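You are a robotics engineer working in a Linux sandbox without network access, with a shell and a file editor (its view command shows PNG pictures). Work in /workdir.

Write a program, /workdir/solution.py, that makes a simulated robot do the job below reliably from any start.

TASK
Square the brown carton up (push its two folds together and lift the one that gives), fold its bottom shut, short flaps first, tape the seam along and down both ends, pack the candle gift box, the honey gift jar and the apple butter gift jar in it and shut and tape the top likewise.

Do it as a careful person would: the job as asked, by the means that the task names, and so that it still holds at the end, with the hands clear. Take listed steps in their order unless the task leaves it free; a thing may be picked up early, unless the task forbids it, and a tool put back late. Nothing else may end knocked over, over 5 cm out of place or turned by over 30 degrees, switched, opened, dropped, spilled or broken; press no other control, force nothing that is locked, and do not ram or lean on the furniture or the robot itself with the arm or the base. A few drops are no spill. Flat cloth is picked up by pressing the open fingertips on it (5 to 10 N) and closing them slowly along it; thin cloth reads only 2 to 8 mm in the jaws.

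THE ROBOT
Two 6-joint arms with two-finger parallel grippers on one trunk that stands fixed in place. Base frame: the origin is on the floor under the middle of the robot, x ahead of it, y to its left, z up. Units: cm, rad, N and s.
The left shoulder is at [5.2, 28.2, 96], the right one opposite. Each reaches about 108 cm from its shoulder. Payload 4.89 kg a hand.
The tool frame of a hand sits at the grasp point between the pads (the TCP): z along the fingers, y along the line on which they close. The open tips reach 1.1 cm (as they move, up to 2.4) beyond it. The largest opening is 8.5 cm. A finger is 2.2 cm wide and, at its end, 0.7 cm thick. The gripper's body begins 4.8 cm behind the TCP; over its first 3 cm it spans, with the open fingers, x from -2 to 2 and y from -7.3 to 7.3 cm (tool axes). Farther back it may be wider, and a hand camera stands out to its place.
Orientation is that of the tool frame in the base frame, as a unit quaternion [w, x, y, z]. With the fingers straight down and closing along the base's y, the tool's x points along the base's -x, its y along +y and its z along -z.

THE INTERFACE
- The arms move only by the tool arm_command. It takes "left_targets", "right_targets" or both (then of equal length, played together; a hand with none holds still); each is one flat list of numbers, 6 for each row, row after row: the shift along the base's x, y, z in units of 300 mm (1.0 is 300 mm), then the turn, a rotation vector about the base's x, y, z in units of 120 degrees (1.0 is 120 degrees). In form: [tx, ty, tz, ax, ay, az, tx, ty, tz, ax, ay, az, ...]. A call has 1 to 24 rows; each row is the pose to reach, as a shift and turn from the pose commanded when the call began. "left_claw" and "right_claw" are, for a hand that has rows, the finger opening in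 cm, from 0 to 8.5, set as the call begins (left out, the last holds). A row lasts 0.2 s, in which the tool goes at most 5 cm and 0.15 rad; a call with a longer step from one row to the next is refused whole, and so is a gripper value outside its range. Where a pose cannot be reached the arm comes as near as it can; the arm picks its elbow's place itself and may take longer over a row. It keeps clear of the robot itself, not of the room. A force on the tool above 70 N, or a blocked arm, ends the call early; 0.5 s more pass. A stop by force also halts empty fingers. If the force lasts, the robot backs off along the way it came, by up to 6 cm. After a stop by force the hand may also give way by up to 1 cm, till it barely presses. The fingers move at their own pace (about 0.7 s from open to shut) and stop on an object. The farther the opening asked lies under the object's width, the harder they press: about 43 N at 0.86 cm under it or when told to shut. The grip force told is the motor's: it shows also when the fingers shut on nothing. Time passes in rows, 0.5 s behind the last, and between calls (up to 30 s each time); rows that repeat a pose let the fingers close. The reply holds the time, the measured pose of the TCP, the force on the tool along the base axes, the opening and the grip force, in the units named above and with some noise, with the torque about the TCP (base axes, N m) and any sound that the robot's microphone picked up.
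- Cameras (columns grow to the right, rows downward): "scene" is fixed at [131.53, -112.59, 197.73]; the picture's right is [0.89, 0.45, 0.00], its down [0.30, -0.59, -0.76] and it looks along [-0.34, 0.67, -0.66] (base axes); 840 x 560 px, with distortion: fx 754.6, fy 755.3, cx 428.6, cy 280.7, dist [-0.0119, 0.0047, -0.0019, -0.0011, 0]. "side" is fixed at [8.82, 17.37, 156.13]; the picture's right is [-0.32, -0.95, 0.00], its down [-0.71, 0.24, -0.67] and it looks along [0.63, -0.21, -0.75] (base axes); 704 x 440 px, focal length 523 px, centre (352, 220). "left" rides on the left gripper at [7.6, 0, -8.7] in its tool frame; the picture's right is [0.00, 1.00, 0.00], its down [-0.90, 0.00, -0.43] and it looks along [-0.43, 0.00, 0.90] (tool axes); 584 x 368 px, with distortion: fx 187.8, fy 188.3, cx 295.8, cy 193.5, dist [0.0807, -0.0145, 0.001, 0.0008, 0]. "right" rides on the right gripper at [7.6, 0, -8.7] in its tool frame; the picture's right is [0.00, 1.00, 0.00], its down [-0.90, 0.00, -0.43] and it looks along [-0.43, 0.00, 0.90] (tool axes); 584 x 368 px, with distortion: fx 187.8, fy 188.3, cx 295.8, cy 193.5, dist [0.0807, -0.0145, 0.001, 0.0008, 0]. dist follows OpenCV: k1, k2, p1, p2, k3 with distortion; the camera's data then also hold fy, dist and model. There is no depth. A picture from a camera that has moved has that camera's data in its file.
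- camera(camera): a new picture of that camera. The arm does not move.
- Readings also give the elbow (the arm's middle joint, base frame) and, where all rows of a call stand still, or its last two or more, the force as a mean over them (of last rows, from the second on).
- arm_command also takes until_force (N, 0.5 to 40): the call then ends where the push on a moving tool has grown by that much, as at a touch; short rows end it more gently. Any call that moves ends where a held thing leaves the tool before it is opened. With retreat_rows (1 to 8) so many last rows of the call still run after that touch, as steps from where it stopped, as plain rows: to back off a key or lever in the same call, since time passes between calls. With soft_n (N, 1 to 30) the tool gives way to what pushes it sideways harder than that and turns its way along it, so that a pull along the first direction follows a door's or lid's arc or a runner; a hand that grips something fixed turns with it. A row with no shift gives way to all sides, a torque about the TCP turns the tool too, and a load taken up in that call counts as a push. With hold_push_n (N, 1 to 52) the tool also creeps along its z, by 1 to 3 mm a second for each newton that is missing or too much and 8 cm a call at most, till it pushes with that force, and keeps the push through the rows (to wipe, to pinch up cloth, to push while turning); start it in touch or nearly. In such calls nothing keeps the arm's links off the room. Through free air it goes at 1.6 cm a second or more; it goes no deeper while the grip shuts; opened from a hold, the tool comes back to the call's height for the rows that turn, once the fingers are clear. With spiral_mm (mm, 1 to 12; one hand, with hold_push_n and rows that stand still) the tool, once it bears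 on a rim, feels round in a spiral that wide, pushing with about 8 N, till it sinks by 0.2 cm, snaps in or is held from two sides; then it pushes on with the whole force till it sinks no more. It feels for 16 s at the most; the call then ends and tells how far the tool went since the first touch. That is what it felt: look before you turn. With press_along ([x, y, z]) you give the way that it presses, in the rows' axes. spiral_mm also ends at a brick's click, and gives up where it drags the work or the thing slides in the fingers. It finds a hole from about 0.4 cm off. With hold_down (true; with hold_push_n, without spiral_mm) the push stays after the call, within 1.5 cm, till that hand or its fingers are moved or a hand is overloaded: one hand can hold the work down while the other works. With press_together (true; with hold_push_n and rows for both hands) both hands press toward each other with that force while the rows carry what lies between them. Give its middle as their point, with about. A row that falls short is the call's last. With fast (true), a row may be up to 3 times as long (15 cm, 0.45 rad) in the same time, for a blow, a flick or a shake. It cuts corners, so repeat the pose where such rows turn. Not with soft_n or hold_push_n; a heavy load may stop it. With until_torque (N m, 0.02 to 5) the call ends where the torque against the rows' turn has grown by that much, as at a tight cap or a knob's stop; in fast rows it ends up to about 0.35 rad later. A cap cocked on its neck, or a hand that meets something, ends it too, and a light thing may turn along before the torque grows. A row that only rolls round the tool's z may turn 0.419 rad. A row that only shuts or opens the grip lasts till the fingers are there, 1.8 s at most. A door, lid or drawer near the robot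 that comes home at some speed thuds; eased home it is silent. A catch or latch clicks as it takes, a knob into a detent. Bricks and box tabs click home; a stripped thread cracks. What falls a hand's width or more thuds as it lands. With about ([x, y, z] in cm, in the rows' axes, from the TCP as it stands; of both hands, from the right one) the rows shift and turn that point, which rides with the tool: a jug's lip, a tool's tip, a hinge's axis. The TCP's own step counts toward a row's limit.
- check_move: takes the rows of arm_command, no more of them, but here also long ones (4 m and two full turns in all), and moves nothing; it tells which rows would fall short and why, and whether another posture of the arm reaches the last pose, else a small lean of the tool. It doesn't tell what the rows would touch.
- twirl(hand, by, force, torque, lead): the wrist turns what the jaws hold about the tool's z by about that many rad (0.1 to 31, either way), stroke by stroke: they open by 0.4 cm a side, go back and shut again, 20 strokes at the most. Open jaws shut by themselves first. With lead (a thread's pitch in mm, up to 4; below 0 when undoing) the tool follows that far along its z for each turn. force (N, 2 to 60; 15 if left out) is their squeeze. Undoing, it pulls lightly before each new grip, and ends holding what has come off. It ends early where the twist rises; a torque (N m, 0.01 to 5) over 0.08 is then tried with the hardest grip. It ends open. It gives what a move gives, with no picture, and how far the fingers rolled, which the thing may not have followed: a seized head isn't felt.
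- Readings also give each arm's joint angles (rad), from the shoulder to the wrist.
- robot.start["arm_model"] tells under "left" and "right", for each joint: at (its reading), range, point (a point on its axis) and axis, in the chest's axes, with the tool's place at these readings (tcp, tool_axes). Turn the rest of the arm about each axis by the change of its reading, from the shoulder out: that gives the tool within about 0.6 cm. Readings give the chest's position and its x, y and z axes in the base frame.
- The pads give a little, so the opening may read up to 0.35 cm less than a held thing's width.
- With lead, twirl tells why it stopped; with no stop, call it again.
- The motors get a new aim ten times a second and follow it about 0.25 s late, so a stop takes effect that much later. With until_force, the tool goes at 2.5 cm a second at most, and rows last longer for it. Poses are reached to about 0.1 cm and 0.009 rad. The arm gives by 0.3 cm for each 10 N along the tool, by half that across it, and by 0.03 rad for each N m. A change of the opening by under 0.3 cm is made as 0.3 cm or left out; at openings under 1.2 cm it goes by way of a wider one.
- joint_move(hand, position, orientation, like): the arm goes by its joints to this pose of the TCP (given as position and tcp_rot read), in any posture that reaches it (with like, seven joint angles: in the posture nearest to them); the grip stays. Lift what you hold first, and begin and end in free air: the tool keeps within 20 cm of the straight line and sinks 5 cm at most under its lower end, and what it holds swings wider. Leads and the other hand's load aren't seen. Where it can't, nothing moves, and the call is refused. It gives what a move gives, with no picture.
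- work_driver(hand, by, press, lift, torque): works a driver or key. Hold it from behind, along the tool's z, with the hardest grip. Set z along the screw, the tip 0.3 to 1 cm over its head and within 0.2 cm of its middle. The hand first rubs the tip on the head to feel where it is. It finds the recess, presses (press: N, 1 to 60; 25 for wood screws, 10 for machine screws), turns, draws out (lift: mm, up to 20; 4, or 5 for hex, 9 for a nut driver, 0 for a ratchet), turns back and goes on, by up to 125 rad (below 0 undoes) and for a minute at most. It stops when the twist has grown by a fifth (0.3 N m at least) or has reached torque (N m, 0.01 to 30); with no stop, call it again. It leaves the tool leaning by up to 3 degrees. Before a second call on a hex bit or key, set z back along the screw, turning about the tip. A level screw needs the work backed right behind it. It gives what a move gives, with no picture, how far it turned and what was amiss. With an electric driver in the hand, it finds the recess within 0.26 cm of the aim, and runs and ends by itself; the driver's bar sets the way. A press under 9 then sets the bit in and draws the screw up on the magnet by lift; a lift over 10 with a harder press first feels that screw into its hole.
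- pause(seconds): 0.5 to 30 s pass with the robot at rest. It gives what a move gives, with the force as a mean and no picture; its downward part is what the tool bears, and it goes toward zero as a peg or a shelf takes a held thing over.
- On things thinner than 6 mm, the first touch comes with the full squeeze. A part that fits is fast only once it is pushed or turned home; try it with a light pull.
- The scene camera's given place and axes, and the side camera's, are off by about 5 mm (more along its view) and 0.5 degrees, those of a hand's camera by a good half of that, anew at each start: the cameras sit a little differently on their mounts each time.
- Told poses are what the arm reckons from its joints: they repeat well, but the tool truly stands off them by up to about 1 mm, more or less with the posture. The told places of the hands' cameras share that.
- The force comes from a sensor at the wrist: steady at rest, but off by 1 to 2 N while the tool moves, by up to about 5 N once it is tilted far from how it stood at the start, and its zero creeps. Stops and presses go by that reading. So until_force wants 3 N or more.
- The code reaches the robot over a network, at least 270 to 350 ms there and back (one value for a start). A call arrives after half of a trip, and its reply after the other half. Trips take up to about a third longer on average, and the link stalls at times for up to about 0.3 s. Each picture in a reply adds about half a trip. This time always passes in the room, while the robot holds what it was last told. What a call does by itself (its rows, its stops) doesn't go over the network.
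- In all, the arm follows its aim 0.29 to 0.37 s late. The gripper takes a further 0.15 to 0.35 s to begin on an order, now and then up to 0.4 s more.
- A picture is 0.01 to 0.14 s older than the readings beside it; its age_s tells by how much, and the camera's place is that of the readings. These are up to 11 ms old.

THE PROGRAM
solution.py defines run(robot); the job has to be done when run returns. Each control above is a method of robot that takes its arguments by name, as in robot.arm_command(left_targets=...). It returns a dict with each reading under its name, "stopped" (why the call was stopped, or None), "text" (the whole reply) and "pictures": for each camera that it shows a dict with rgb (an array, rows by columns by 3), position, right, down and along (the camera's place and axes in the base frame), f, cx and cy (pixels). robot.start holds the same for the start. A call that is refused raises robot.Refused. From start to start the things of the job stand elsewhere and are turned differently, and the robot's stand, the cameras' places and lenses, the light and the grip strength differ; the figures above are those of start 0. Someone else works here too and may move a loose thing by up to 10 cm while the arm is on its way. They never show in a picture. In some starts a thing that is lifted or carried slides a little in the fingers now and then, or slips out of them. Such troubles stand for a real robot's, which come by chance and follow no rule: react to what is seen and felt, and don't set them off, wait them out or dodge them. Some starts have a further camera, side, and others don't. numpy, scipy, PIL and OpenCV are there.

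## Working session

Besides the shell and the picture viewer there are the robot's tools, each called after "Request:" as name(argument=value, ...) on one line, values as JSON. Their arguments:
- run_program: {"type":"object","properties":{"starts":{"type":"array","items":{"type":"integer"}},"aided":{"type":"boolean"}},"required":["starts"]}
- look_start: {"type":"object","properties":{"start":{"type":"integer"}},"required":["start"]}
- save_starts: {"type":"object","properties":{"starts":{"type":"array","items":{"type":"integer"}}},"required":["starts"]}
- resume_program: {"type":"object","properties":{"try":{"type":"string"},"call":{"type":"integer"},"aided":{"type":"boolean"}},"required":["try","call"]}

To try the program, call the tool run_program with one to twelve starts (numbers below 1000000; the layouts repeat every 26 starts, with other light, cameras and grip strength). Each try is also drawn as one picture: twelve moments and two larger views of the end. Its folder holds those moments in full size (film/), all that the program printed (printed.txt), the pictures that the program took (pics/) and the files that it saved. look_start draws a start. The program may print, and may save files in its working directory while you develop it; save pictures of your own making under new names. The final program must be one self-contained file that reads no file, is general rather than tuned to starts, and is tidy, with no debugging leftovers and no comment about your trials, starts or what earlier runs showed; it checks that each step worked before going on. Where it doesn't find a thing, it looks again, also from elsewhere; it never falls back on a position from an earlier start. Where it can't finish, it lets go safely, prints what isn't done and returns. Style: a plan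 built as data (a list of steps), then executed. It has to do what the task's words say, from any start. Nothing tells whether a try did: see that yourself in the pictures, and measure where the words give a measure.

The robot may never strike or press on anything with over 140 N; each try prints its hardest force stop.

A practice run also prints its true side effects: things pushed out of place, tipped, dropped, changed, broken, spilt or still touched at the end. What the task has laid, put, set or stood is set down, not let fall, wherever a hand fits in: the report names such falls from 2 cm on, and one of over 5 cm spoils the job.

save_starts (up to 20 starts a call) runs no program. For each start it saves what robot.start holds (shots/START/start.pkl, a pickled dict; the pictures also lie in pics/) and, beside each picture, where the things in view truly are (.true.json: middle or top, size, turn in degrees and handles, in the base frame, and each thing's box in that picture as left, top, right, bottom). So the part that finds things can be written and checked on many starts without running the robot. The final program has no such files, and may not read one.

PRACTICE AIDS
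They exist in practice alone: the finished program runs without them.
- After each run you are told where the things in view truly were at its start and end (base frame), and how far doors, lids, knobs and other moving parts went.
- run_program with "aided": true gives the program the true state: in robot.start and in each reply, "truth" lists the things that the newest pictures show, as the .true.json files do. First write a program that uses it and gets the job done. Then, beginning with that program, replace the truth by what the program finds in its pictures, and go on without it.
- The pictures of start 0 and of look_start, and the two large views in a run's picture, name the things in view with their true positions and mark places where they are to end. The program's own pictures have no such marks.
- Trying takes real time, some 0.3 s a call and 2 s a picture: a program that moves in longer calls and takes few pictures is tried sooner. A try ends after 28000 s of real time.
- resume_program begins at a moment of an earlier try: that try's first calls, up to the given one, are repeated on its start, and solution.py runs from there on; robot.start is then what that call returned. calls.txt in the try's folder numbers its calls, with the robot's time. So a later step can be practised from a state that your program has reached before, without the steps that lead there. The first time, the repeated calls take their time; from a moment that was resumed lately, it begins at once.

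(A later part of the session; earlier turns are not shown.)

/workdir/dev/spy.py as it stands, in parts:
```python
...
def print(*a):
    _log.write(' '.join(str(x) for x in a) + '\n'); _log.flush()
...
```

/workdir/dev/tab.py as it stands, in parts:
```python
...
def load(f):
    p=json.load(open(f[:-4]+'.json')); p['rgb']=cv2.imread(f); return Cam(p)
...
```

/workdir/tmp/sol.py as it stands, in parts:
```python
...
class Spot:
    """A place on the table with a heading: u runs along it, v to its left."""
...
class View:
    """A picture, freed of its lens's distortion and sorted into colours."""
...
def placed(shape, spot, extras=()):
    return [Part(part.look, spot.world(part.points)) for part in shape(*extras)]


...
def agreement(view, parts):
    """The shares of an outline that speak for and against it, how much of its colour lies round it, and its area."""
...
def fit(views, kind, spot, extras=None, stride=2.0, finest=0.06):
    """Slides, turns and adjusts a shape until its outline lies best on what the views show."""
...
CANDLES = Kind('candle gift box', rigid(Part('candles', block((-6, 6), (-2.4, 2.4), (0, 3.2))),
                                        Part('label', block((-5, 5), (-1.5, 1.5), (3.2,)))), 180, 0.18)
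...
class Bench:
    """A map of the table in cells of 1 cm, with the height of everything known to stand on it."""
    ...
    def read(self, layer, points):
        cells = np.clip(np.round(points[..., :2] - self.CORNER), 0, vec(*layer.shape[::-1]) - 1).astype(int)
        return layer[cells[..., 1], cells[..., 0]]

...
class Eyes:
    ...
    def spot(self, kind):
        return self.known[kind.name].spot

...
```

Request:
run_program(starts=[89,91,92,93,94,95,97,99,101,102,108,129])

```text
start 89: the program ran to its end; ended at 1126 s after 420 calls; force stops 0; side effects: none; picture: runs/082_start89/film.png
truly, at the start (base frame, cm): brown carton middle [76.7, -12.5, 74.2], turned -37.0 degrees; candle gift box middle [59.9, 10.0, 75.6], turned -35.0 degrees; brown carton inside top [73.7, -16.4, 81.8], turned -37.0 degrees; honey gift jar middle [64.0, 26.8, 77.0], turned 2.0 degrees; apple butter gift jar middle [49.7, -5.1, 77.0], turned 83.0 degrees; brown carton left bottom flap middle [68.5, -17.5, 74.8], turned to 0.0 degrees (shut 90.0, open 0.0); brown carton front bottom flap middle [71.1, -19.9, 74.2], turned to 0.0 degrees (shut 90.0, open 0.0); brown carton back bottom flap middle [83.0, -29.0, 75.1], turned to 0.0 degrees (shut 90.0, open 0.0); brown carton left wall middle [73.9, -10.3, 74.8], turned to 2.0 degrees (shut 90.0, open 0.0); brown carton right bottom flap middle [86.0, -30.8, 74.4], turned to -0.0 degrees (shut 90.0, open 0.0); brown carton back wall middle [88.7, -21.5, 75.1], turned to 178.0 degrees (shut 90.0, open 0.0); brown carton right wall middle [91.5, -23.7, 74.4], turned to 2.0 degrees (shut 90.0, open 0.0); brown carton left top flap middle [79.4, -3.2, 74.8], turned to 0.0 degrees (shut 90.0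, open 0.0); brown carton front top flap middle [82.4, -5.0, 74.2], turned to 0.0 degrees (shut 90.0, open 0.0)
truly, at the end (base frame, cm): brown carton middle [71.1, -3.7, 79.7], turned -48.0 degrees; candle gift box middle [69.5, -13.3, 76.3], turned 44.0 degrees; brown carton inside top [65.4, -8.9, 74.8], turned -48.0 degrees; honey gift jar middle [67.3, -6.3, 77.4], turned 43.0 degrees; apple butter gift jar middle [62.4, -10.8, 77.4], turned -12.0 degrees; brown carton back top flap middle [62.8, -11.8, 85.3], turned to 90.3 degrees (shut 90.0, open 0.0); brown carton right top flap middle [70.4, -14.5, 84.9], turned to 90.0 degrees (shut 90.0, open 0.0); brown carton back wall middle [59.9, -14.3, 79.7], turned to 91.3 degrees (shut 90.0, open 0.0); brown carton right wall middle [73.0, -17.3, 79.7], turned to 88.7 degrees (shut 90.0, open 0.0); brown carton front top flap middle [68.2, -6.3, 85.3], turned to 90.3 degrees (shut 90.0, open 0.0)
truly, parts that move: brown carton left bottom flap turns from 90 (shut) to 0 (open) degrees: 0 at the start, 0 to 152.5 on the way, 89.8 at the end; brown carton front bottom flap turns from 90 (shut) to 0 (open) degrees: 0 at the start, 0 to 90.3 on the way, 90 at the end; brown carton back bottom flap turns from 90 (shut) to 0 (open) degrees: 0 at the start, 0 to 90.3 on the way, 90 at the end; brown carton left wall turns from 90 (shut) to 0 (open) degrees: 2 at the start, 2 to 133.6 on the way, 88.7 at the end; brown carton right bottom flap turns from 90 (shut) to 0 (open) degrees: -0 at the start, -0.1 to 147.6 on the way, 89.7 at the end; brown carton back wall turns from 90 (shut) to 0 (open) degrees: 178 at the start, 46.4 to 178 on the way, 91.3 at the end; brown carton right wall turns from 90 (shut) to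 0 (open) degrees: 2 at the start, 2 to 133.6 on the way, 88.7 at the end; brown carton left top flap turns from 90 (shut) to 0 (open) degrees: 0 at the start, 0 to 151.1 on the way, 91.6 at the end
The carton is packed and taped.

start 91: the program ran to its end; ended at 1340 s after 472 calls; force stops 0; side effects: none; picture: runs/082_start91/film.png
truly, at the start (base frame, cm): brown carton middle [36.3, -54.7, 74.2], turned -90.0 degrees; candle gift box middle [60.2, -21.0, 75.6], turned -92.0 degrees; brown carton inside top [31.3, -54.7, 81.8], turned -90.0 degrees; honey gift jar middle [47.4, -32.5, 77.0], turned 12.0 degrees; apple butter gift jar middle [38.7, -28.5, 77.0], turned 140.0 degrees; brown carton back top flap middle [45.6, -69.8, 75.1], turned to 0.0 degrees (shut 90.0, open 0.0); brown carton front top flap middle [45.7, -54.8, 74.2], turned to 0.0 degrees (shut 90.0, open 0.0); brown carton left top flap middle [45.3, -51.2, 74.8], turned to 0.0 degrees (shut 90.0, open 0.0); brown carton right top flap middle [45.2, -73.3, 74.4], turned to -0.0 degrees (shut 90.0, open 0.0); brown carton back wall middle [36.2, -69.7, 75.1], turned to 178.0 degrees (shut 90.0, open 0.0); brown carton left wall middle [36.3, -51.2, 74.8], turned to 2.0 degrees (shut 90.0, open 0.0); brown carton right wall middle [36.2, -73.3, 74.4], turned to 2.0 degrees (shut 90.0, open 0.0); brown carton back bottom flap middle [26.9, -69.7, 75.1], turned to 0.0 degrees (shut 90.0, open 0.0); brown carton front bottom flap middle [26.9, -54.7, 74.2], turned to 0.0 degrees (shut 90.0, open 0.0); brown carton left bottom flap middle [27.3, -51.2, 74.8], turned to 0.0 degrees (shut 90.0, open 0.0); brown carton right bottom flap middle [27.2, -73.2, 74.4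], turned to -0.0 degrees (shut 90.0, open 0.0)
truly, at the end (base frame, cm): brown carton middle [64.7, -10.9, 79.7], turned -54.0 degrees; candle gift box middle [61.4, -20.0, 76.3], turned -144.0 degrees; honey gift jar middle [60.6, -12.9, 77.4], turned 45.0 degrees; apple butter gift jar middle [55.4, -16.6, 77.4], turned 35.0 degrees; brown carton right top flap middle [62.8, -21.5, 84.9], turned to 89.7 degrees (shut 90.0, open 0.0); brown carton back top flap middle [55.5, -17.8, 85.3], turned to 89.7 degrees (shut 90.0, open 0.0); brown carton right wall middle [65.1, -24.6, 79.7], turned to 89.0 degrees (shut 90.0, open 0.0); brown carton back wall middle [52.4, -20.0, 79.7], turned to 91.0 degrees (shut 90.0, open 0.0); brown carton front top flap middle [61.6, -13.1, 85.3], turned to 89.7 degrees (shut 90.0, open 0.0); brown carton left top flap middle [54.3, -9.4, 84.8], turned to 92.4 degrees (shut 90.0, open 0.0); brown carton back bottom flap middle [55.5, -17.8, 74.2], turned to 90.0 degrees (shut 90.0, open 0.0); brown carton front bottom flap middle [61.6, -13.1, 74.2], turned to 90.0 degrees (shut 90.0, open 0.0)
truly, parts that move: brown carton back top flap turns from 90 (shut) to 0 (open) degrees: 0 at the start, -78.8 to 90.3 on the way, 89.7 at the end; brown carton front top flap turns from 90 (shut) to 0 (open) degrees: 0 at the start, -80.4 to 90.3 on the way, 89.7 at the end; brown carton left top flap turns from 90 (shut) to 0 (open) degrees: 0 at the start, 0 to 152.2 on the way, 92.4 at the end; brown carton right top flap turns from 90 (shut) to 0 (open) degrees: -0 at the start, -0 to 146.2 on the way, 89.7 at the end; brown carton back wall turns from 90 (shut) to 0 (open) degrees: 178 at the start, 45.9 to 178 on the way, 91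 at the end; brown carton left wall turns from 90 (shut) to 0 (open) degrees: 2 at the start, 2 to 134.1 on the way, 89 at the end; brown carton right wall turns from 90 (shut) to 0 (open) degrees: 2 at the start, 2 to 134.1 on the way, 89 at the end; brown carton back bottom flap turns from 90 (shut) to 0 (open) degrees: 0 at the start, 0 to 90.3 on the way, 90 at the end
clear the way: the honey gift jar is no longer under the hand
The carton is packed and taped.

start 92: the program ran to its end; ended at 1355 s after 525 calls; force stops 0; side effects: none; picture: runs/082_start92/film.png
truly, at the start (base frame, cm): brown carton middle [75.4, -15.4, 74.2], turned 32.0 degrees; candle gift box middle [68.3, 13.6, 75.6], turned 100.0 degrees; brown carton inside top [78.1, -19.6, 81.8], turned 32.0 degrees; honey gift jar middle [37.7, 12.0, 77.0], turned 108.0 degrees; apple butter gift jar middle [59.9, -4.2, 77.0], turned -141.0 degrees; brown carton left bottom flap middle [77.3, -24.9, 74.8], turned to 0.0 degrees (shut 90.0, open 0.0); brown carton back top flap middle [83.0, 0.5, 75.1], turned to 0.0 degrees (shut 90.0, open 0.0); brown carton left wall middle [72.4, -17.3, 74.8], turned to 2.0 degrees (shut 90.0, open 0.0); brown carton front top flap middle [70.4, -7.5, 74.2], turned to 0.0 degrees (shut 90.0, open 0.0); brown carton front bottom flap middle [80.4, -23.4, 74.2], turned to 0.0 degrees (shut 90.0, open 0.0); brown carton left top flap middle [67.6, -9.7, 74.8], turned to 0.0 degrees (shut 90.0, open 0.0); brown carton back wall middle [88.1, -7.4, 75.1], turned to 178.0 degrees (shut 90.0, open 0.0)
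truly, at the end (base frame, cm): brown carton middle [72.0, -2.1, 79.7], turned -49.0 degrees; brown carton inside top [66.2, -7.2, 74.8], turned -49.0 degrees; honey gift jar middle [68.5, -4.9, 77.4], turned 168.0 degrees; apple butter gift jar middle [63.4, -9.0, 77.4], turned 102.0 degrees; brown carton back top flap middle [63.4, -9.9, 85.3], turned to 90.1 degrees (shut 90.0, open 0.0); brown carton right top flap middle [71.0, -12.9, 84.8], turned to 91.7 degrees (shut 90.0, open 0.0); brown carton back wall middle [60.5, -12.4, 79.7], turned to 91.0 degrees (shut 90.0, open 0.0); brown carton right wall middle [73.5, -15.7, 79.7], turned to 89.0 degrees (shut 90.0, open 0.0)
truly, parts that move: brown carton left bottom flap turns from 90 (shut) to 0 (open) degrees: 0 at the start, 0 to 149.8 on the way, 89.7 at the end; brown carton back top flap turns from 90 (shut) to 0 (open) degrees: 0 at the start, -78.8 to 90.3 on the way, 90.1 at the end; brown carton left wall turns from 90 (shut) to 0 (open) degrees: 2 at the start, 2 to 134.2 on the way, 89 at the end; brown carton front top flap turns from 90 (shut) to 0 (open) degrees: 0 at the start, -80 to 90.3 on the way, 90.2 at the end; brown carton front bottom flap turns from 90 (shut) to 0 (open) degrees: 0 at the start, 0 to 90.4 on the way, 90 at the end; brown carton left top flap turns from 90 (shut) to 0 (open) degrees: 0 at the start, 0 to 147.8 on the way, 89.9 at the end; brown carton back wall turns from 90 (shut) to 0 (open) degrees: 178 at the start, 45.8 to 178 on the way, 91 at the end; brown carton back bottom flap turns from 90 (shut) to 0 (open) degrees: 0 at the start, 0 to 90.4 on the way, 90 at the end
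clear the way: the candle gift box is no longer under the hand
clear the way: the apple butter gift jar has slipped from the left hand
tape the top: the tape gun has slid too far in the fingers
The carton is packed and taped.

start 93: the program ran to its end; ended at 1213 s after 452 calls; force stops 0; side effects: none; picture: runs/082_start93/film.png
truly, at the start (base frame, cm): brown carton middle [76.9, 4.9, 74.2], turned -40.0 degrees; candle gift box middle [61.6, 18.7, 75.6], turned 27.0 degrees; brown carton inside top [73.7, 1.1, 81.8], turned -40.0 degrees; honey gift jar middle [51.9, 1.9, 77.0], turned -176.0 degrees; apple butter gift jar middle [51.0, 13.4, 77.0], turned -29.0 degrees; brown carton front bottom flap middle [70.9, -2.3, 74.2], turned to 0.0 degrees (shut 90.0, open 0.0); brown carton left bottom flap middle [68.4, 0.3, 74.8], turned to 0.0 degrees (shut 90.0, open 0.0); brown carton back bottom flap middle [82.3, -12.0, 75.1], turned to 0.0 degrees (shut 90.0, open 0.0); brown carton left top flap middle [80.0, 14.0, 74.8], turned to 0.0 degrees (shut 90.0, open 0.0); brown carton right bottom flap middle [85.3, -13.9, 74.4], turned to -0.0 degrees (shut 90.0, open 0.0)
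truly, at the end (base frame, cm): brown carton middle [71.3, -1.1, 79.7], turned -50.0 degrees; candle gift box middle [69.5, -10.8, 76.3], turned -140.0 degrees; brown carton inside top [65.4, -6.1, 74.8], turned -50.0 degrees; honey gift jar middle [67.7, -3.3, 77.4], turned -115.0 degrees; apple butter gift jar middle [62.3, -7.9, 77.4], turned 150.0 degrees; brown carton right top flap middle [70.2, -11.9, 84.9], turned to 89.9 degrees (shut 90.0, open 0.0); brown carton back top flap middle [62.7, -8.8, 85.3], turned to 90.1 degrees (shut 90.0, open 0.0); brown carton back wall middle [59.8, -11.3, 79.7], turned to 91.5 degrees (shut 90.0, open 0.0); brown carton right wall middle [72.7, -14.8, 79.7], turned to 88.5 degrees (shut 90.0, open 0.0)
truly, parts that move: brown carton front bottom flap turns from 90 (shut) to 0 (open) degrees: 0 at the start, 0 to 90.3 on the way, 90 at the end; brown carton left bottom flap turns from 90 (shut) to 0 (open) degrees: 0 at the start, 0 to 148.5 on the way, 89.7 at the end; brown carton back bottom flap turns from 90 (shut) to 0 (open) degrees: 0 at the start, 0 to 90.3 on the way, 90 at the end; brown carton left top flap turns from 90 (shut) to 0 (open) degrees: 0 at the start, 0 to 154.1 on the way, 93.7 at the end; brown carton right bottom flap turns from 90 (shut) to 0 (open) degrees: -0 at the start, -0.1 to 148.4 on the way, 89.7 at the end; brown carton right wall turns from 90 (shut) to 0 (open) degrees: 2 at the start, 2 to 133.8 on the way, 88.5 at the end; brown carton back wall turns from 90 (shut) to 0 (open) degrees: 178 at the start, 46.2 to 178 on the way, 91.5 at the end; brown carton left wall turns from 90 (shut) to 0 (open) degrees: 2 at the start, 2 to 133.8 on the way, 88.5 at the end
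clear the way: the candle gift box is no longer under the hand
The carton is packed and taped.

start 94: the program ran to its end; ended at 1188 s after 447 calls; force stops 0; side effects: none; picture: runs/082_start94/film.png
truly, at the start (base frame, cm): brown carton middle [73.4, -11.1, 74.2], turned 16.0 degrees; candle gift box middle [65.1, 15.1, 75.6], turned 74.0 degrees; brown carton inside top [74.8, -15.8, 81.8], turned 16.0 degrees; honey gift jar middle [51.4, -3.1, 77.0], turned -9.0 degrees; apple butter gift jar middle [44.4, 3.8, 77.0], turned 86.0 degrees; brown carton left top flap middle [67.5, -3.4, 74.8], turned to 0.0 degrees (shut 90.0, open 0.0); brown carton front top flap middle [70.7, -2.1, 74.2], turned to 0.0 degrees (shut 90.0, open 0.0); brown carton back top flap middle [85.1, 2.2, 75.1], turned to 0.0 degrees (shut 90.0, open 0.0); brown carton left wall middle [70.0, -12.1, 74.8], turned to 2.0 degrees (shut 90.0, open 0.0); brown carton left bottom flap middle [72.6, -20.7, 74.8], turned to 0.0 degrees (shut 90.0, open 0.0); brown carton front bottom flap middle [76.0, -20.1, 74.2], turned to 0.0 degrees (shut 90.0, open 0.0); brown carton back wall middle [87.8, -6.8, 75.1], turned to 178.0 degrees (shut 90.0, open 0.0)
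truly, at the end (base frame, cm): brown carton middle [71.3, -2.9, 79.7], turned -47.0 degrees; candle gift box middle [69.7, -12.6, 76.3], turned 44.0 degrees; brown carton inside top [65.7, -8.1, 74.8], turned -47.0 degrees; honey gift jar middle [67.8, -5.5, 77.4], turned -4.0 degrees; apple butter gift jar middle [63.1, -10.2, 77.4], turned -7.0 degrees; brown carton back top flap middle [63.0, -10.9, 85.3], turned to 90.3 degrees (shut 90.0, open 0.0); brown carton right top flap middle [70.8, -13.5, 84.9], turned to 90.7 degrees (shut 90.0, open 0.0); brown carton back wall middle [60.2, -13.5, 79.7], turned to 90.5 degrees (shut 90.0, open 0.0); brown carton right wall middle [73.5, -16.3, 79.7], turned to 89.5 degrees (shut 90.0, open 0.0)
truly, parts that move: brown carton left top flap turns from 90 (shut) to 0 (open) degrees: 0 at the start, 0 to 147.8 on the way, 90 at the end; brown carton front top flap turns from 90 (shut) to 0 (open) degrees: 0 at the start, -79.7 to 90.3 on the way, 90.3 at the end; brown carton back top flap turns from 90 (shut) to 0 (open) degrees: 0 at the start, -78.4 to 90.3 on the way, 90.3 at the end; brown carton left wall turns from 90 (shut) to 0 (open) degrees: 2 at the start, 2 to 134.2 on the way, 89.5 at the end; brown carton left bottom flap turns from 90 (shut) to 0 (open) degrees: 0 at the start, 0 to 145.6 on the way, 89.7 at the end; brown carton front bottom flap turns from 90 (shut) to 0 (open) degrees: 0 at the start, 0 to 90.3 on the way, 90 at the end; brown carton back wall turns from 90 (shut) to 0 (open) degrees: 178 at the start, 45.8 to 178 on the way, 90.5 at the end; brown carton back bottom flap turns from 90 (shut) to 0 (open) degrees: 0 at the start, 0 to 90.3 on the way, 90 at the end
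The carton is packed and taped.

start 95: the program ran to its end; ended at 1230 s after 449 calls; force stops 0; side effects: none; picture: runs/082_start95/film.png
truly, at the start (base frame, cm): brown carton middle [77.2, -8.2, 74.2], turned -56.0 degrees; candle gift box middle [53.6, 16.3, 75.6], turned -88.0 degrees; brown carton inside top [73.1, -10.9, 81.8], turned -56.0 degrees; honey gift jar middle [43.5, 8.3, 77.0], turned -163.0 degrees; apple butter gift jar middle [64.2, 10.2, 77.0], turned -156.0 degrees; brown carton back bottom flap middle [77.8, -25.8, 75.1], turned to 0.0 degrees (shut 90.0, open 0.0); brown carton front bottom flap middle [69.4, -13.4, 74.2], turned to 0.0 degrees (shut 90.0, open 0.0); brown carton left bottom flap middle [67.8, -10.3, 74.8], turned to 0.0 degrees (shut 90.0, open 0.0); brown carton right bottom flap middle [80.1, -28.5, 74.4], turned to -0.0 degrees (shut 90.0, open 0.0); brown carton back wall middle [85.6, -20.6, 75.1], turned to 178.0 degrees (shut 90.0, open 0.0); brown carton left wall middle [75.2, -5.3, 74.8], turned to 2.0 degrees (shut 90.0, open 0.0); brown carton right wall middle [87.6, -23.5, 74.4], turned to 2.0 degrees (shut 90.0, open 0.0); brown carton back top flap middle [93.4, -15.3, 75.1], turned to 0.0 degrees (shut 90.0, open 0.0); brown carton left top flap middle [82.7, -0.2, 74.8], turned to 0.0 degrees (shut 90.0, open 0.0); brown carton front top flap middle [85.0, -2.9, 74.2], turned to 0.0 degrees (shut 90.0, open 0.0); brown carton right top flap middle [95.0, -18.4, 74.4], turned to -0.0 degrees (shut 90.0, open 0.0)
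truly, at the end (base frame, cm): brown carton middle [71.9, -1.4, 79.7], turned -46.0 degrees; candle gift box middle [71.1, -10.7, 76.3], turned -134.0 degrees; honey gift jar middle [68.9, -3.8, 77.4], turned -101.0 degrees; apple butter gift jar middle [63.7, -9.1, 77.4], turned 95.0 degrees; brown carton back top flap middle [63.6, -9.5, 85.3], turned to 89.7 degrees (shut 90.0, open 0.0); brown carton right top flap middle [71.5, -12.0, 84.8], turned to 91.4 degrees (shut 90.0, open 0.0); brown carton back wall middle [60.9, -12.2, 79.7], turned to 90.1 degrees (shut 90.0, open 0.0); brown carton right wall middle [74.2, -14.8, 79.7], turned to 89.9 degrees (shut 90.0, open 0.0)
truly, parts that move: brown carton back bottom flap turns from 90 (shut) to 0 (open) degrees: 0 at the start, 0 to 90.3 on the way, 90 at the end; brown carton front bottom flap turns from 90 (shut) to 0 (open) degrees: 0 at the start, 0 to 90.3 on the way, 90 at the end; brown carton left bottom flap turns from 90 (shut) to 0 (open) degrees: 0 at the start, 0 to 154.3 on the way, 90.7 at the end; brown carton right bottom flap turns from 90 (shut) to 0 (open) degrees: -0 at the start, -0 to 146.9 on the way, 89.7 at the end; brown carton back wall turns from 90 (shut) to 0 (open) degrees: 178 at the start, 46.2 to 178 on the way, 90.1 at the end; brown carton left wall turns from 90 (shut) to 0 (open) degrees: 2 at the start, 2 to 133.8 on the way, 89.9 at the end; brown carton right wall turns from 90 (shut) to 0 (open) degrees: 2 at the start, 2 to 133.8 on the way, 89.9 at the end; brown carton back top flap turns from 90 (shut) to 0 (open) degrees: 0 at the start, -79.5 to 90.3 on the way, 89.7 at the end
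tape the bottom: the tape gun has slipped from the right hand
The carton is packed and taped.

start 97: the program ran to its end; ended at 1215 s after 452 calls; force stops 0; side effects: none; picture: runs/082_start97/film.png
truly, at the start (base frame, cm): brown carton middle [74.1, -10.8, 74.2], turned -8.0 degrees; candle gift box middle [65.9, 26.8, 75.6], turned -51.0 degrees; brown carton inside top [73.5, -15.7, 81.8], turned -8.0 degrees; honey gift jar middle [62.3, 5.5, 77.0], turned 119.0 degrees; apple butter gift jar middle [50.5, 13.0, 77.0], turned -155.0 degrees; brown carton left bottom flap middle [69.5, -19.3, 74.8], turned to 0.0 degrees (shut 90.0, open 0.0); brown carton front bottom flap middle [72.9, -20.1, 74.2], turned to 0.0 degrees (shut 90.0, open 0.0); brown carton left wall middle [70.6, -10.4, 74.8], turned to 2.0 degrees (shut 90.0, open 0.0); brown carton left top flap middle [71.8, -1.4, 74.8], turned to 0.0 degrees (shut 90.0, open 0.0); brown carton front top flap middle [75.4, -1.5, 74.2], turned to 0.0 degrees (shut 90.0, open 0.0); brown carton back bottom flap middle [87.7, -22.1, 75.1], turned to 0.0 degrees (shut 90.0, open 0.0)
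truly, at the end (base frame, cm): brown carton middle [71.4, -2.9, 79.7], turned -51.0 degrees; candle gift box middle [68.9, -13.1, 76.3], turned 40.0 degrees; brown carton inside top [65.4, -7.7, 74.8], turned -51.0 degrees; honey gift jar middle [67.6, -5.6, 77.4], turned -163.0 degrees; apple butter gift jar middle [62.4, -9.6, 77.4], turned 85.0 degrees; brown carton back top flap middle [62.8, -10.6, 85.3], turned to 90.3 degrees (shut 90.0, open 0.0); brown carton right top flap middle [70.2, -13.7, 84.9], turned to 90.5 degrees (shut 90.0, open 0.0); brown carton back wall middle [59.8, -13.0, 79.7], turned to 92.1 degrees (shut 90.0, open 0.0); brown carton right wall middle [72.7, -16.6, 79.7], turned to 87.9 degrees (shut 90.0, open 0.0)
truly, parts that move: brown carton left bottom flap turns from 90 (shut) to 0 (open) degrees: 0 at the start, 0 to 149.4 on the way, 89.7 at the end; brown carton front bottom flap turns from 90 (shut) to 0 (open) degrees: 0 at the start, 0 to 90.4 on the way, 90 at the end; brown carton left wall turns from 90 (shut) to 0 (open) degrees: 2 at the start, 2 to 134.3 on the way, 87.9 at the end; brown carton left top flap turns from 90 (shut) to 0 (open) degrees: 0 at the start, 0 to 149.3 on the way, 90.6 at the end; brown carton front top flap turns from 90 (shut) to 0 (open) degrees: 0 at the start, -81.2 to 90.3 on the way, 90.3 at the end; brown carton back bottom flap turns from 90 (shut) to 0 (open) degrees: 0 at the start, 0 to 90.4 on the way, 90 at the end; brown carton right bottom flap turns from 90 (shut) to 0 (open) degrees: -0 at the start, -0.1 to 152.3 on the way, 89.7 at the end; brown carton back wall turns from 90 (shut) to 0 (open) degrees: 178 at the start, 45.7 to 178 on the way, 92.1 at the end
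pack the candle gift box: the candle gift box is no longer under the hand
pack the candle gift box: the candle gift box has moved to where the left hand has no room
The carton is packed and taped.

start 99: the program ran to its end; ended at 1204 s after 449 calls; force stops 0; side effects: none; picture: runs/082_start99/film.png
truly, at the start (base frame, cm): brown carton middle [75.1, -7.6, 74.2], turned -32.0 degrees; candle gift box middle [46.5, 1.1, 75.6], turned -67.0 degrees; brown carton inside top [72.5, -11.8, 81.8], turned -32.0 degrees; honey gift jar middle [63.6, 24.0, 77.0], turned -42.0 degrees; apple butter gift jar middle [52.0, 9.4, 77.0], turned 129.0 degrees; brown carton left bottom flap middle [67.3, -13.3, 74.8], turned to 0.0 degrees (shut 90.0, open 0.0); brown carton front bottom flap middle [70.1, -15.5, 74.2], turned to 0.0 degrees (shut 90.0, open 0.0); brown carton back bottom flap middle [82.7, -23.5, 75.1], turned to 0.0 degrees (shut 90.0, open 0.0); brown carton right bottom flap middle [85.9, -25.1, 74.4], turned to -0.0 degrees (shut 90.0, open 0.0); brown carton left wall middle [72.2, -5.7, 74.8], turned to 2.0 degrees (shut 90.0, open 0.0); brown carton back wall middle [87.8, -15.6, 75.1], turned to 178.0 degrees (shut 90.0, open 0.0); brown carton right wall middle [90.8, -17.5, 74.4], turned to 2.0 degrees (shut 90.0, open 0.0)
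truly, at the end (base frame, cm): brown carton middle [71.6, -2.2, 79.7], turned -47.0 degrees; candle gift box middle [70.5, -11.4, 76.3], turned 44.0 degrees; brown carton inside top [66.0, -7.5, 74.8], turned -47.0 degrees; honey gift jar middle [68.4, -4.5, 77.4], turned 1.0 degrees; apple butter gift jar middle [63.3, -9.3, 77.4], turned -8.0 degrees; brown carton back top flap middle [63.2, -10.2, 85.3], turned to 89.9 degrees (shut 90.0, open 0.0); brown carton right top flap middle [71.1, -12.9, 84.9], turned to 90.4 degrees (shut 90.0, open 0.0); brown carton back wall middle [60.4, -12.8, 79.7], turned to 90.3 degrees (shut 90.0, open 0.0); brown carton right wall middle [73.7, -15.7, 79.7], turned to 89.7 degrees (shut 90.0, open 0.0)
truly, parts that move: brown carton left bottom flap turns from 90 (shut) to 0 (open) degrees: 0 at the start, 0 to 146.8 on the way, 89.7 at the end; brown carton front bottom flap turns from 90 (shut) to 0 (open) degrees: 0 at the start, 0 to 90.3 on the way, 90 at the end; brown carton back bottom flap turns from 90 (shut) to 0 (open) degrees: 0 at the start, 0 to 90.3 on the way, 90 at the end; brown carton right bottom flap turns from 90 (shut) to 0 (open) degrees: -0 at the start, -0.1 to 151.3 on the way, 89.7 at the end; brown carton left wall turns from 90 (shut) to 0 (open) degrees: 2 at the start, 2 to 134.4 on the way, 89.7 at the end; brown carton back wall turns from 90 (shut) to 0 (open) degrees: 178 at the start, 45.6 to 178 on the way, 90.3 at the end; brown carton right wall turns from 90 (shut) to 0 (open) degrees: 2 at the start, 2 to 134.4 on the way, 89.7 at the end; brown carton left top flap turns from 90 (shut) to 0 (open) degrees: 0 at the start, 0 to 148.6 on the way, 90.2 at the end
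clear the way: the candle gift box is no longer under the hand
The carton is packed and taped.

start 101: the program ran to its end; ended at 1170 s after 438 calls; force stops 0; side effects: none; picture: runs/082_start101/film.png
truly, at the start (base frame, cm): brown carton middle [72.6, -6.7, 74.2], turned -49.0 degrees; candle gift box middle [44.9, 8.8, 75.6], turned 90.0 degrees; brown carton inside top [68.9, -10.0, 81.8], turned -49.0 degrees; honey gift jar middle [60.3, 10.5, 77.0], turned 102.0 degrees; apple butter gift jar middle [39.0, 19.6, 77.0], turned -152.0 degrees; brown carton front bottom flap middle [65.6, -12.9, 74.2], turned to 0.0 degrees (shut 90.0, open 0.0); brown carton left bottom flap middle [63.6, -10.0, 74.8], turned to 0.0 degrees (shut 90.0, open 0.0); brown carton back bottom flap middle [75.5, -24.1, 75.1], turned to 0.0 degrees (shut 90.0, open 0.0); leaflet middle [93.1, 18.7, 87.3], turned -45.0 degrees; brown carton right bottom flap middle [78.1, -26.5, 74.4], turned to -0.0 degrees (shut 90.0, open 0.0); brown carton left wall middle [70.3, -4.1, 74.8], turned to 2.0 degrees (shut 90.0, open 0.0); brown carton back wall middle [82.5, -17.9, 75.1], turned to 178.0 degrees (shut 90.0, open 0.0); brown carton left top flap middle [77.1, 1.9, 74.8], turned to 0.0 degrees (shut 90.0, open 0.0); brown carton right wall middle [84.9, -20.6, 74.4], turned to 2.0 degrees (shut 90.0, open 0.0); brown carton front top flap middle [79.7, -0.5, 74.2], turned to 0.0 degrees (shut 90.0, open 0.0); brown carton back top flap middle [89.6, -11.7, 75.1], turned to 0.0 degrees (shut 90.0, open 0.0)
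truly, at the end (base frame, cm): brown carton middle [71.0, -4.5, 79.7], turned -47.0 degrees; candle gift box middle [69.3, -14.4, 76.3], turned -136.0 degrees; apple butter gift jar middle [62.8, -11.6, 77.4], turned 91.0 degrees; brown carton back top flap middle [62.7, -12.5, 85.3], turned to 90.0 degrees (shut 90.0, open 0.0); brown carton right top flap middle [70.4, -15.2, 84.8], turned to 91.9 degrees (shut 90.0, open 0.0); brown carton back wall middle [59.9, -15.1, 79.7], turned to 91.1 degrees (shut 90.0, open 0.0); brown carton right wall middle [73.0, -18.0, 79.7], turned to 88.9 degrees (shut 90.0, open 0.0); brown carton front top flap middle [68.2, -7.0, 85.3], turned to 90.0 degrees (shut 90.0, open 0.0); brown carton left top flap middle [60.5, -4.3, 84.9], turned to 89.7 degrees (shut 90.0, open 0.0)
truly, parts that move: brown carton front bottom flap turns from 90 (shut) to 0 (open) degrees: 0 at the start, 0 to 90.3 on the way, 90 at the end; brown carton left bottom flap turns from 90 (shut) to 0 (open) degrees: 0 at the start, 0 to 152.6 on the way, 89.9 at the end; brown carton back bottom flap turns from 90 (shut) to 0 (open) degrees: 0 at the start, 0 to 90.3 on the way, 90 at the end; brown carton right bottom flap turns from 90 (shut) to 0 (open) degrees: -0 at the start, -0.1 to 146.1 on the way, 89.7 at the end; brown carton left wall turns from 90 (shut) to 0 (open) degrees: 2 at the start, 2 to 132.8 on the way, 88.9 at the end; brown carton back wall turns from 90 (shut) to 0 (open) degrees: 178 at the start, 47.2 to 178 on the way, 91.1 at the end; brown carton left top flap turns from 90 (shut) to 0 (open) degrees: 0 at the start, 0 to 146.3 on the way, 89.7 at the end; brown carton right wall turns from 90 (shut) to 0 (open) degrees: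 2 at the start, 2 to 132.8 on the way, 88.9 at the end
pack the honey gift jar: the honey gift jar is no longer under the hand
The carton is packed and taped.

start 102: the program ran to its end; ended at 1183 s after 444 calls; force stops 0; side effects: none; picture: runs/082_start102/film.png
truly, at the start (base frame, cm): brown carton middle [79.3, -6.2, 74.2], turned -57.0 degrees; candle gift box middle [67.3, 25.5, 75.6], turned -64.0 degrees; brown carton inside top [75.1, -9.0, 81.8], turned -57.0 degrees; honey gift jar middle [65.3, 5.5, 77.0], turned 136.0 degrees; apple butter gift jar middle [52.3, 13.8, 77.0], turned -91.0 degrees; brown carton back bottom flap middle [79.6, -23.9, 75.1], turned to 0.0 degrees (shut 90.0, open 0.0); brown carton right bottom flap middle [81.8, -26.7, 74.4], turned to -0.0 degrees (shut 90.0, open 0.0); brown carton front bottom flap middle [71.4, -11.4, 74.2], turned to 0.0 degrees (shut 90.0, open 0.0); brown carton left bottom flap middle [69.8, -8.2, 74.8], turned to 0.0 degrees (shut 90.0, open 0.0); brown carton back wall middle [87.5, -18.8, 75.1], turned to 178.0 degrees (shut 90.0, open 0.0); brown carton right wall middle [89.4, -21.8, 74.4], turned to 2.0 degrees (shut 90.0, open 0.0); brown carton left wall middle [77.4, -3.3, 74.8], turned to 2.0 degrees (shut 90.0, open 0.0); brown carton back top flap middle [95.3, -13.7, 75.1], turned to 0.0 degrees (shut 90.0, open 0.0); brown carton right top flap middle [96.9, -16.8, 74.4], turned to -0.0 degrees (shut 90.0, open 0.0); brown carton front top flap middle [87.1, -1.1, 74.2], turned to 0.0 degrees (shut 90.0, open 0.0); brown carton left top flap middle [84.9, 1.6, 74.8], turned to 0.0 degrees (shut 90.0, open 0.0)
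truly, at the end (base frame, cm): brown carton middle [74.1, 0.0, 79.7], turned -47.0 degrees; candle gift box middle [73.0, -9.5, 76.3], turned 45.0 degrees; brown carton inside top [68.5, -5.2, 74.8], turned -47.0 degrees; honey gift jar middle [70.9, -2.4, 77.4], turned -120.0 degrees; apple butter gift jar middle [65.8, -7.4, 77.4], turned 152.0 degrees; brown carton back top flap middle [65.7, -7.9, 85.3], turned to 90.3 degrees (shut 90.0, open 0.0); brown carton back wall middle [62.9, -10.5, 79.7], turned to 90.3 degrees (shut 90.0, open 0.0); brown carton right top flap middle [73.5, -10.6, 84.8], turned to 91.7 degrees (shut 90.0, open 0.0)
truly, parts that move: brown carton back bottom flap turns from 90 (shut) to 0 (open) degrees: 0 at the start, 0 to 90.3 on the way, 90 at the end; brown carton right bottom flap turns from 90 (shut) to 0 (open) degrees: -0 at the start, -0 to 145.2 on the way, 89.7 at the end; brown carton front bottom flap turns from 90 (shut) to 0 (open) degrees: 0 at the start, 0 to 90.3 on the way, 90 at the end; brown carton left bottom flap turns from 90 (shut) to 0 (open) degrees: 0 at the start, 0 to 155.4 on the way, 91.3 at the end; brown carton back wall turns from 90 (shut) to 0 (open) degrees: 178 at the start, 45.8 to 178 on the way, 90.3 at the end; brown carton right wall turns from 90 (shut) to 0 (open) degrees: 2 at the start, 2 to 134.2 on the way, 89.7 at the end; brown carton left wall turns from 90 (shut) to 0 (open) degrees: 2 at the start, 2 to 134.2 on the way, 89.7 at the end; brown carton back top flap turns from 90 (shut) to 0 (open) degrees: 0 at the start, -80.2 to 90.3 on the way, 90.3 at the end
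The carton is packed and taped.

start 108: the program ran to its end; ended at 1043 s after 370 calls; force stops 0; side effects: none; picture: runs/082_start108/film.png
truly, at the start (base frame, cm): brown carton middle [38.5, -50.5, 74.2], turned -88.0 degrees; candle gift box middle [45.9, -13.2, 75.6], turned -161.0 degrees; brown carton inside top [33.5, -50.7, 81.8], turned -88.0 degrees; honey gift jar middle [47.9, -29.1, 77.0], turned 128.0 degrees; apple butter gift jar middle [35.1, -27.9, 77.0], turned 146.0 degrees; brown carton back wall middle [39.0, -65.5, 75.1], turned to 178.0 degrees (shut 90.0, open 0.0); brown carton back top flap middle [48.4, -65.2, 75.1], turned to 0.0 degrees (shut 90.0, open 0.0); brown carton front top flap middle [47.9, -50.2, 74.2], turned to 0.0 degrees (shut 90.0, open 0.0); brown carton left top flap middle [47.4, -46.7, 74.8], turned to 0.0 degrees (shut 90.0, open 0.0); brown carton left wall middle [38.4, -47.0, 74.8], turned to 2.0 degrees (shut 90.0, open 0.0); brown carton right top flap middle [48.1, -68.7, 74.4], turned to -0.0 degrees (shut 90.0, open 0.0); brown carton right wall middle [39.2, -69.0, 74.4], turned to 2.0 degrees (shut 90.0, open 0.0); brown carton back bottom flap middle [29.7, -65.9, 75.1], turned to 0.0 degrees (shut 90.0, open 0.0); brown carton front bottom flap middle [29.1, -50.9, 74.2], turned to 0.0 degrees (shut 90.0, open 0.0); brown carton left bottom flap middle [29.4, -47.4, 74.8], turned to 0.0 degrees (shut 90.0, open 0.0); brown carton right bottom flap middle [30.2, -69.4, 74.4], turned to -0.0 degrees (shut 90.0, open 0.0)
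truly, at the end (base frame, cm): brown carton middle [63.2, -7.1, 79.7], turned -51.0 degrees; candle gift box middle [68.3, -101.9, 75.6], turned 30.0 degrees; brown carton inside top [57.3, -11.9, 74.8], turned -51.0 degrees; honey gift jar middle [40.1, -100.2, 77.0], turned 49.0 degrees; apple butter gift jar middle [84.1, -20.0, 77.0], turned 148.0 degrees; red tape gun middle [44.3, -86.5, 76.9], turned 6.0 degrees; leaflet middle [74.7, -66.3, 87.3], turned -81.0 degrees
truly, parts that move: brown carton back wall turns from 90 (shut) to 0 (open) degrees: 178 at the start, 45.8 to 178 on the way, 91.1 at the end; brown carton back top flap turns from 90 (shut) to 0 (open) degrees: 0 at the start, -80.2 to 2.2 on the way, -44 at the end; brown carton front top flap turns from 90 (shut) to 0 (open) degrees: 0 at the start, -79.6 to 0.4 on the way, -43.6 at the end; brown carton left top flap turns from 90 (shut) to 0 (open) degrees: 0 at the start, 0 to 0 on the way, -0 at the end; brown carton left wall turns from 90 (shut) to 0 (open) degrees: 2 at the start, 2 to 134.2 on the way, 88.9 at the end; brown carton right top flap turns from 90 (shut) to 0 (open) degrees: -0 at the start, -0 to -0 on the way, -0 at the end; brown carton right wall turns from 90 (shut) to 0 (open) degrees: 2 at the start, 2 to 134.2 on the way, 88.9 at the end; brown carton back bottom flap turns from 90 (shut) to 0 (open) degrees: 0 at the start, 0 to 90.3 on the way, 90.2 at the end
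clear the way: the apple butter gift jar is no longer under the hand
pack the candle gift box: the candle gift box is no longer under the hand
pack the candle gift box: the candle gift box is no longer under the hand
pack the candle gift box: the candle gift box is no longer under the hand
pack the candle gift box: the candle gift box is no longer under the hand
pack the candle gift box: the candle gift box is no longer under the hand
Not done: pack the candle gift box; pack the honey gift jar; pack the apple butter gift jar; fold the short top flaps; fold the long top flaps; tape the top; leave the tape gun in order; take the hands away

start 129: the program ran to its end; ended at 1438 s after 538 calls; force stops 0; side effects: none; picture: runs/082_start129/film.png
truly, at the start (base frame, cm): brown carton middle [82.4, -13.8, 74.2], turned -56.0 degrees; candle gift box middle [82.5, 15.8, 75.6], turned -37.0 degrees; brown carton inside top [78.3, -16.5, 81.8], turned -56.0 degrees; honey gift jar middle [63.2, -3.2, 77.0], turned -34.0 degrees; apple butter gift jar middle [66.0, 6.6, 77.0], turned -51.0 degrees; brown carton back bottom flap middle [83.1, -31.4, 75.1], turned to 0.0 degrees (shut 90.0, open 0.0); brown carton right bottom flap middle [85.4, -34.1, 74.4], turned to -0.0 degrees (shut 90.0, open 0.0); brown carton front bottom flap middle [74.6, -19.0, 74.2], turned to 0.0 degrees (shut 90.0, open 0.0); brown carton left bottom flap middle [73.0, -15.9, 74.8], turned to 0.0 degrees (shut 90.0, open 0.0); brown carton back wall middle [90.8, -26.1, 75.1], turned to 178.0 degrees (shut 90.0, open 0.0)
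truly, at the end (base frame, cm): brown carton middle [71.5, -1.4, 79.7], turned -50.0 degrees; candle gift box middle [69.5, -11.2, 76.3], turned 41.0 degrees; brown carton inside top [65.6, -6.4, 74.8], turned -50.0 degrees; honey gift jar middle [68.0, -4.1, 77.4], turned 24.0 degrees; apple butter gift jar middle [63.2, -8.0, 77.4], turned 109.0 degrees; brown carton back top flap middle [62.9, -9.2, 85.3], turned to 90.1 degrees (shut 90.0, open 0.0); brown carton right top flap middle [70.4, -12.2, 84.8], turned to 91.2 degrees (shut 90.0, open 0.0); brown carton back wall middle [60.0, -11.6, 79.7], turned to 91.5 degrees (shut 90.0, open 0.0); brown carton right wall middle [73.0, -15.0, 79.7], turned to 88.5 degrees (shut 90.0, open 0.0)
truly, parts that move: brown carton back bottom flap turns from 90 (shut) to 0 (open) degrees: 0 at the start, 0 to 90.3 on the way, 90 at the end; brown carton right bottom flap turns from 90 (shut) to 0 (open) degrees: -0 at the start, -0.1 to 148.5 on the way, 89.7 at the end; brown carton front bottom flap turns from 90 (shut) to 0 (open) degrees: 0 at the start, 0 to 90.4 on the way, 90 at the end; brown carton left bottom flap turns from 90 (shut) to 0 (open) degrees: 0 at the start, 0 to 152.2 on the way, 89.7 at the end; brown carton back wall turns from 90 (shut) to 0 (open) degrees: 178 at the start, 46.4 to 178 on the way, 91.5 at the end; brown carton right wall turns from 90 (shut) to 0 (open) degrees: 2 at the start, 2 to 133.6 on the way, 88.5 at the end; brown carton right top flap turns from 90 (shut) to 0 (open) degrees: -0 at the start, -0 to 150.3 on the way, 91.2 at the end; brown carton back top flap turns from 90 (shut) to 0 (open) degrees: 0 at the start, -78 to 90.3 on the way, 90.1 at the end
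clear the way: the candle gift box is no longer under the hand
The carton is packed and taped.
```

```bash
cd /workdir; cat > tmp/near.py <<'E'
import cv2,numpy as np,json,glob,os,sys
exec(open('/workdir/tmp/sol.py').read())
d='/workdir/runs/082_start108/pics/'
fs=sorted(glob.glob(d+'*.png'),key=lambda f:int(os.path.basename(f)[:3]))
b=Bench(); ims=[]
for f in fs[-22:]:
    j=json.load(open(f[:-4]+'.json'))
    if j['position'][1]>-80: continue
    j['rgb']=cv2.imread(f)[...,::-1]; v=View(j,b)
    m=fit([v],CANDLES,Spot(68.3,-101.9,30),stride=1.0)
    print(os.path.basename(f),np.round(j['position']),m.spot.p[:2].round(1),round(m.spot.yaw),m.sound,agreement(v,placed(CANDLES.shape,m.spot)).round(2))
    if len(ims)<3: ims.append(cv2.resize(cv2.imread(f),None,fx=.7,fy=.7,interpolation=cv2.INTER_AREA))
cv2.imwrite('/workdir/tmp/a.png',np.hstack(ims))
E
python3 tmp/near.py
```

```text
342_right.png [ 73. -99.  89.] [  68.1 -102.3] 30 True [3.2000e-01 6.0000e-02 0.0000e+00 1.0849e+02]
344_right.png [ 73. -99.  86.] [  68.1 -102.3] 30 False [2.4000e-01 7.0000e-02 0.0000e+00 1.1128e+02]
358_right.png [ 73. -99.  96.] [  68.2 -102.2] 31 True [4.6000e-01 4.0000e-02 0.0000e+00 1.0667e+02]
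361_right.png [  73. -100.   89.] [  68.1 -102.3] 30 True [3.2000e-01 6.0000e-02 0.0000e+00 1.0795e+02]
363_right.png [ 73. -99.  86.] [  68.1 -102.3] 30 False [2.2000e-01 7.0000e-02 0.0000e+00 1.1105e+02]
377_right.png [ 73. -99.  96.] [  68.3 -102.2] 30 True [4.7000e-01 4.0000e-02 0.0000e+00 1.0656e+02]
380_right.png [  73. -100.   89.] [  68.1 -102.3] 30 True [3.2000e-01 6.0000e-02 0.0000e+00 1.0829e+02]
383_right.png [  73. -100.   86.] [  68.1 -102.3] 30 False [2.4000e-01 7.0000e-02 0.0000e+00 1.1142e+02]
397_right.png [  73. -100.   96.] [  68.2 -102.2] 31 True [4.6000e-01 4.0000e-02 0.0000e+00 1.0684e+02]
400_right.png [ 73. -99.  89.] [  68.1 -102.3] 30 True [3.2000e-01 6.0000e-02 0.0000e+00 1.0799e+02]
402_right.png [ 73. -99.  86.] [  68.2 -102.3] 29 False [2.30e-01 7.00e-02 0.00e+00 1.11e+02]
416_right.png [ 73. -99.  96.] [  68.2 -102.2] 31 True [4.5000e-01 4.0000e-02 0.0000e+00 1.0687e+02]
419_right.png [  73. -100.   89.] [  68.1 -102.3] 30 True [3.2000e-01 6.0000e-02 0.0000e+00 1.0833e+02]
421_right.png [  73. -100.   86.] [  68.1 -102.3] 30 False [2.4000e-01 7.0000e-02 0.0000e+00 1.1124e+02]
```

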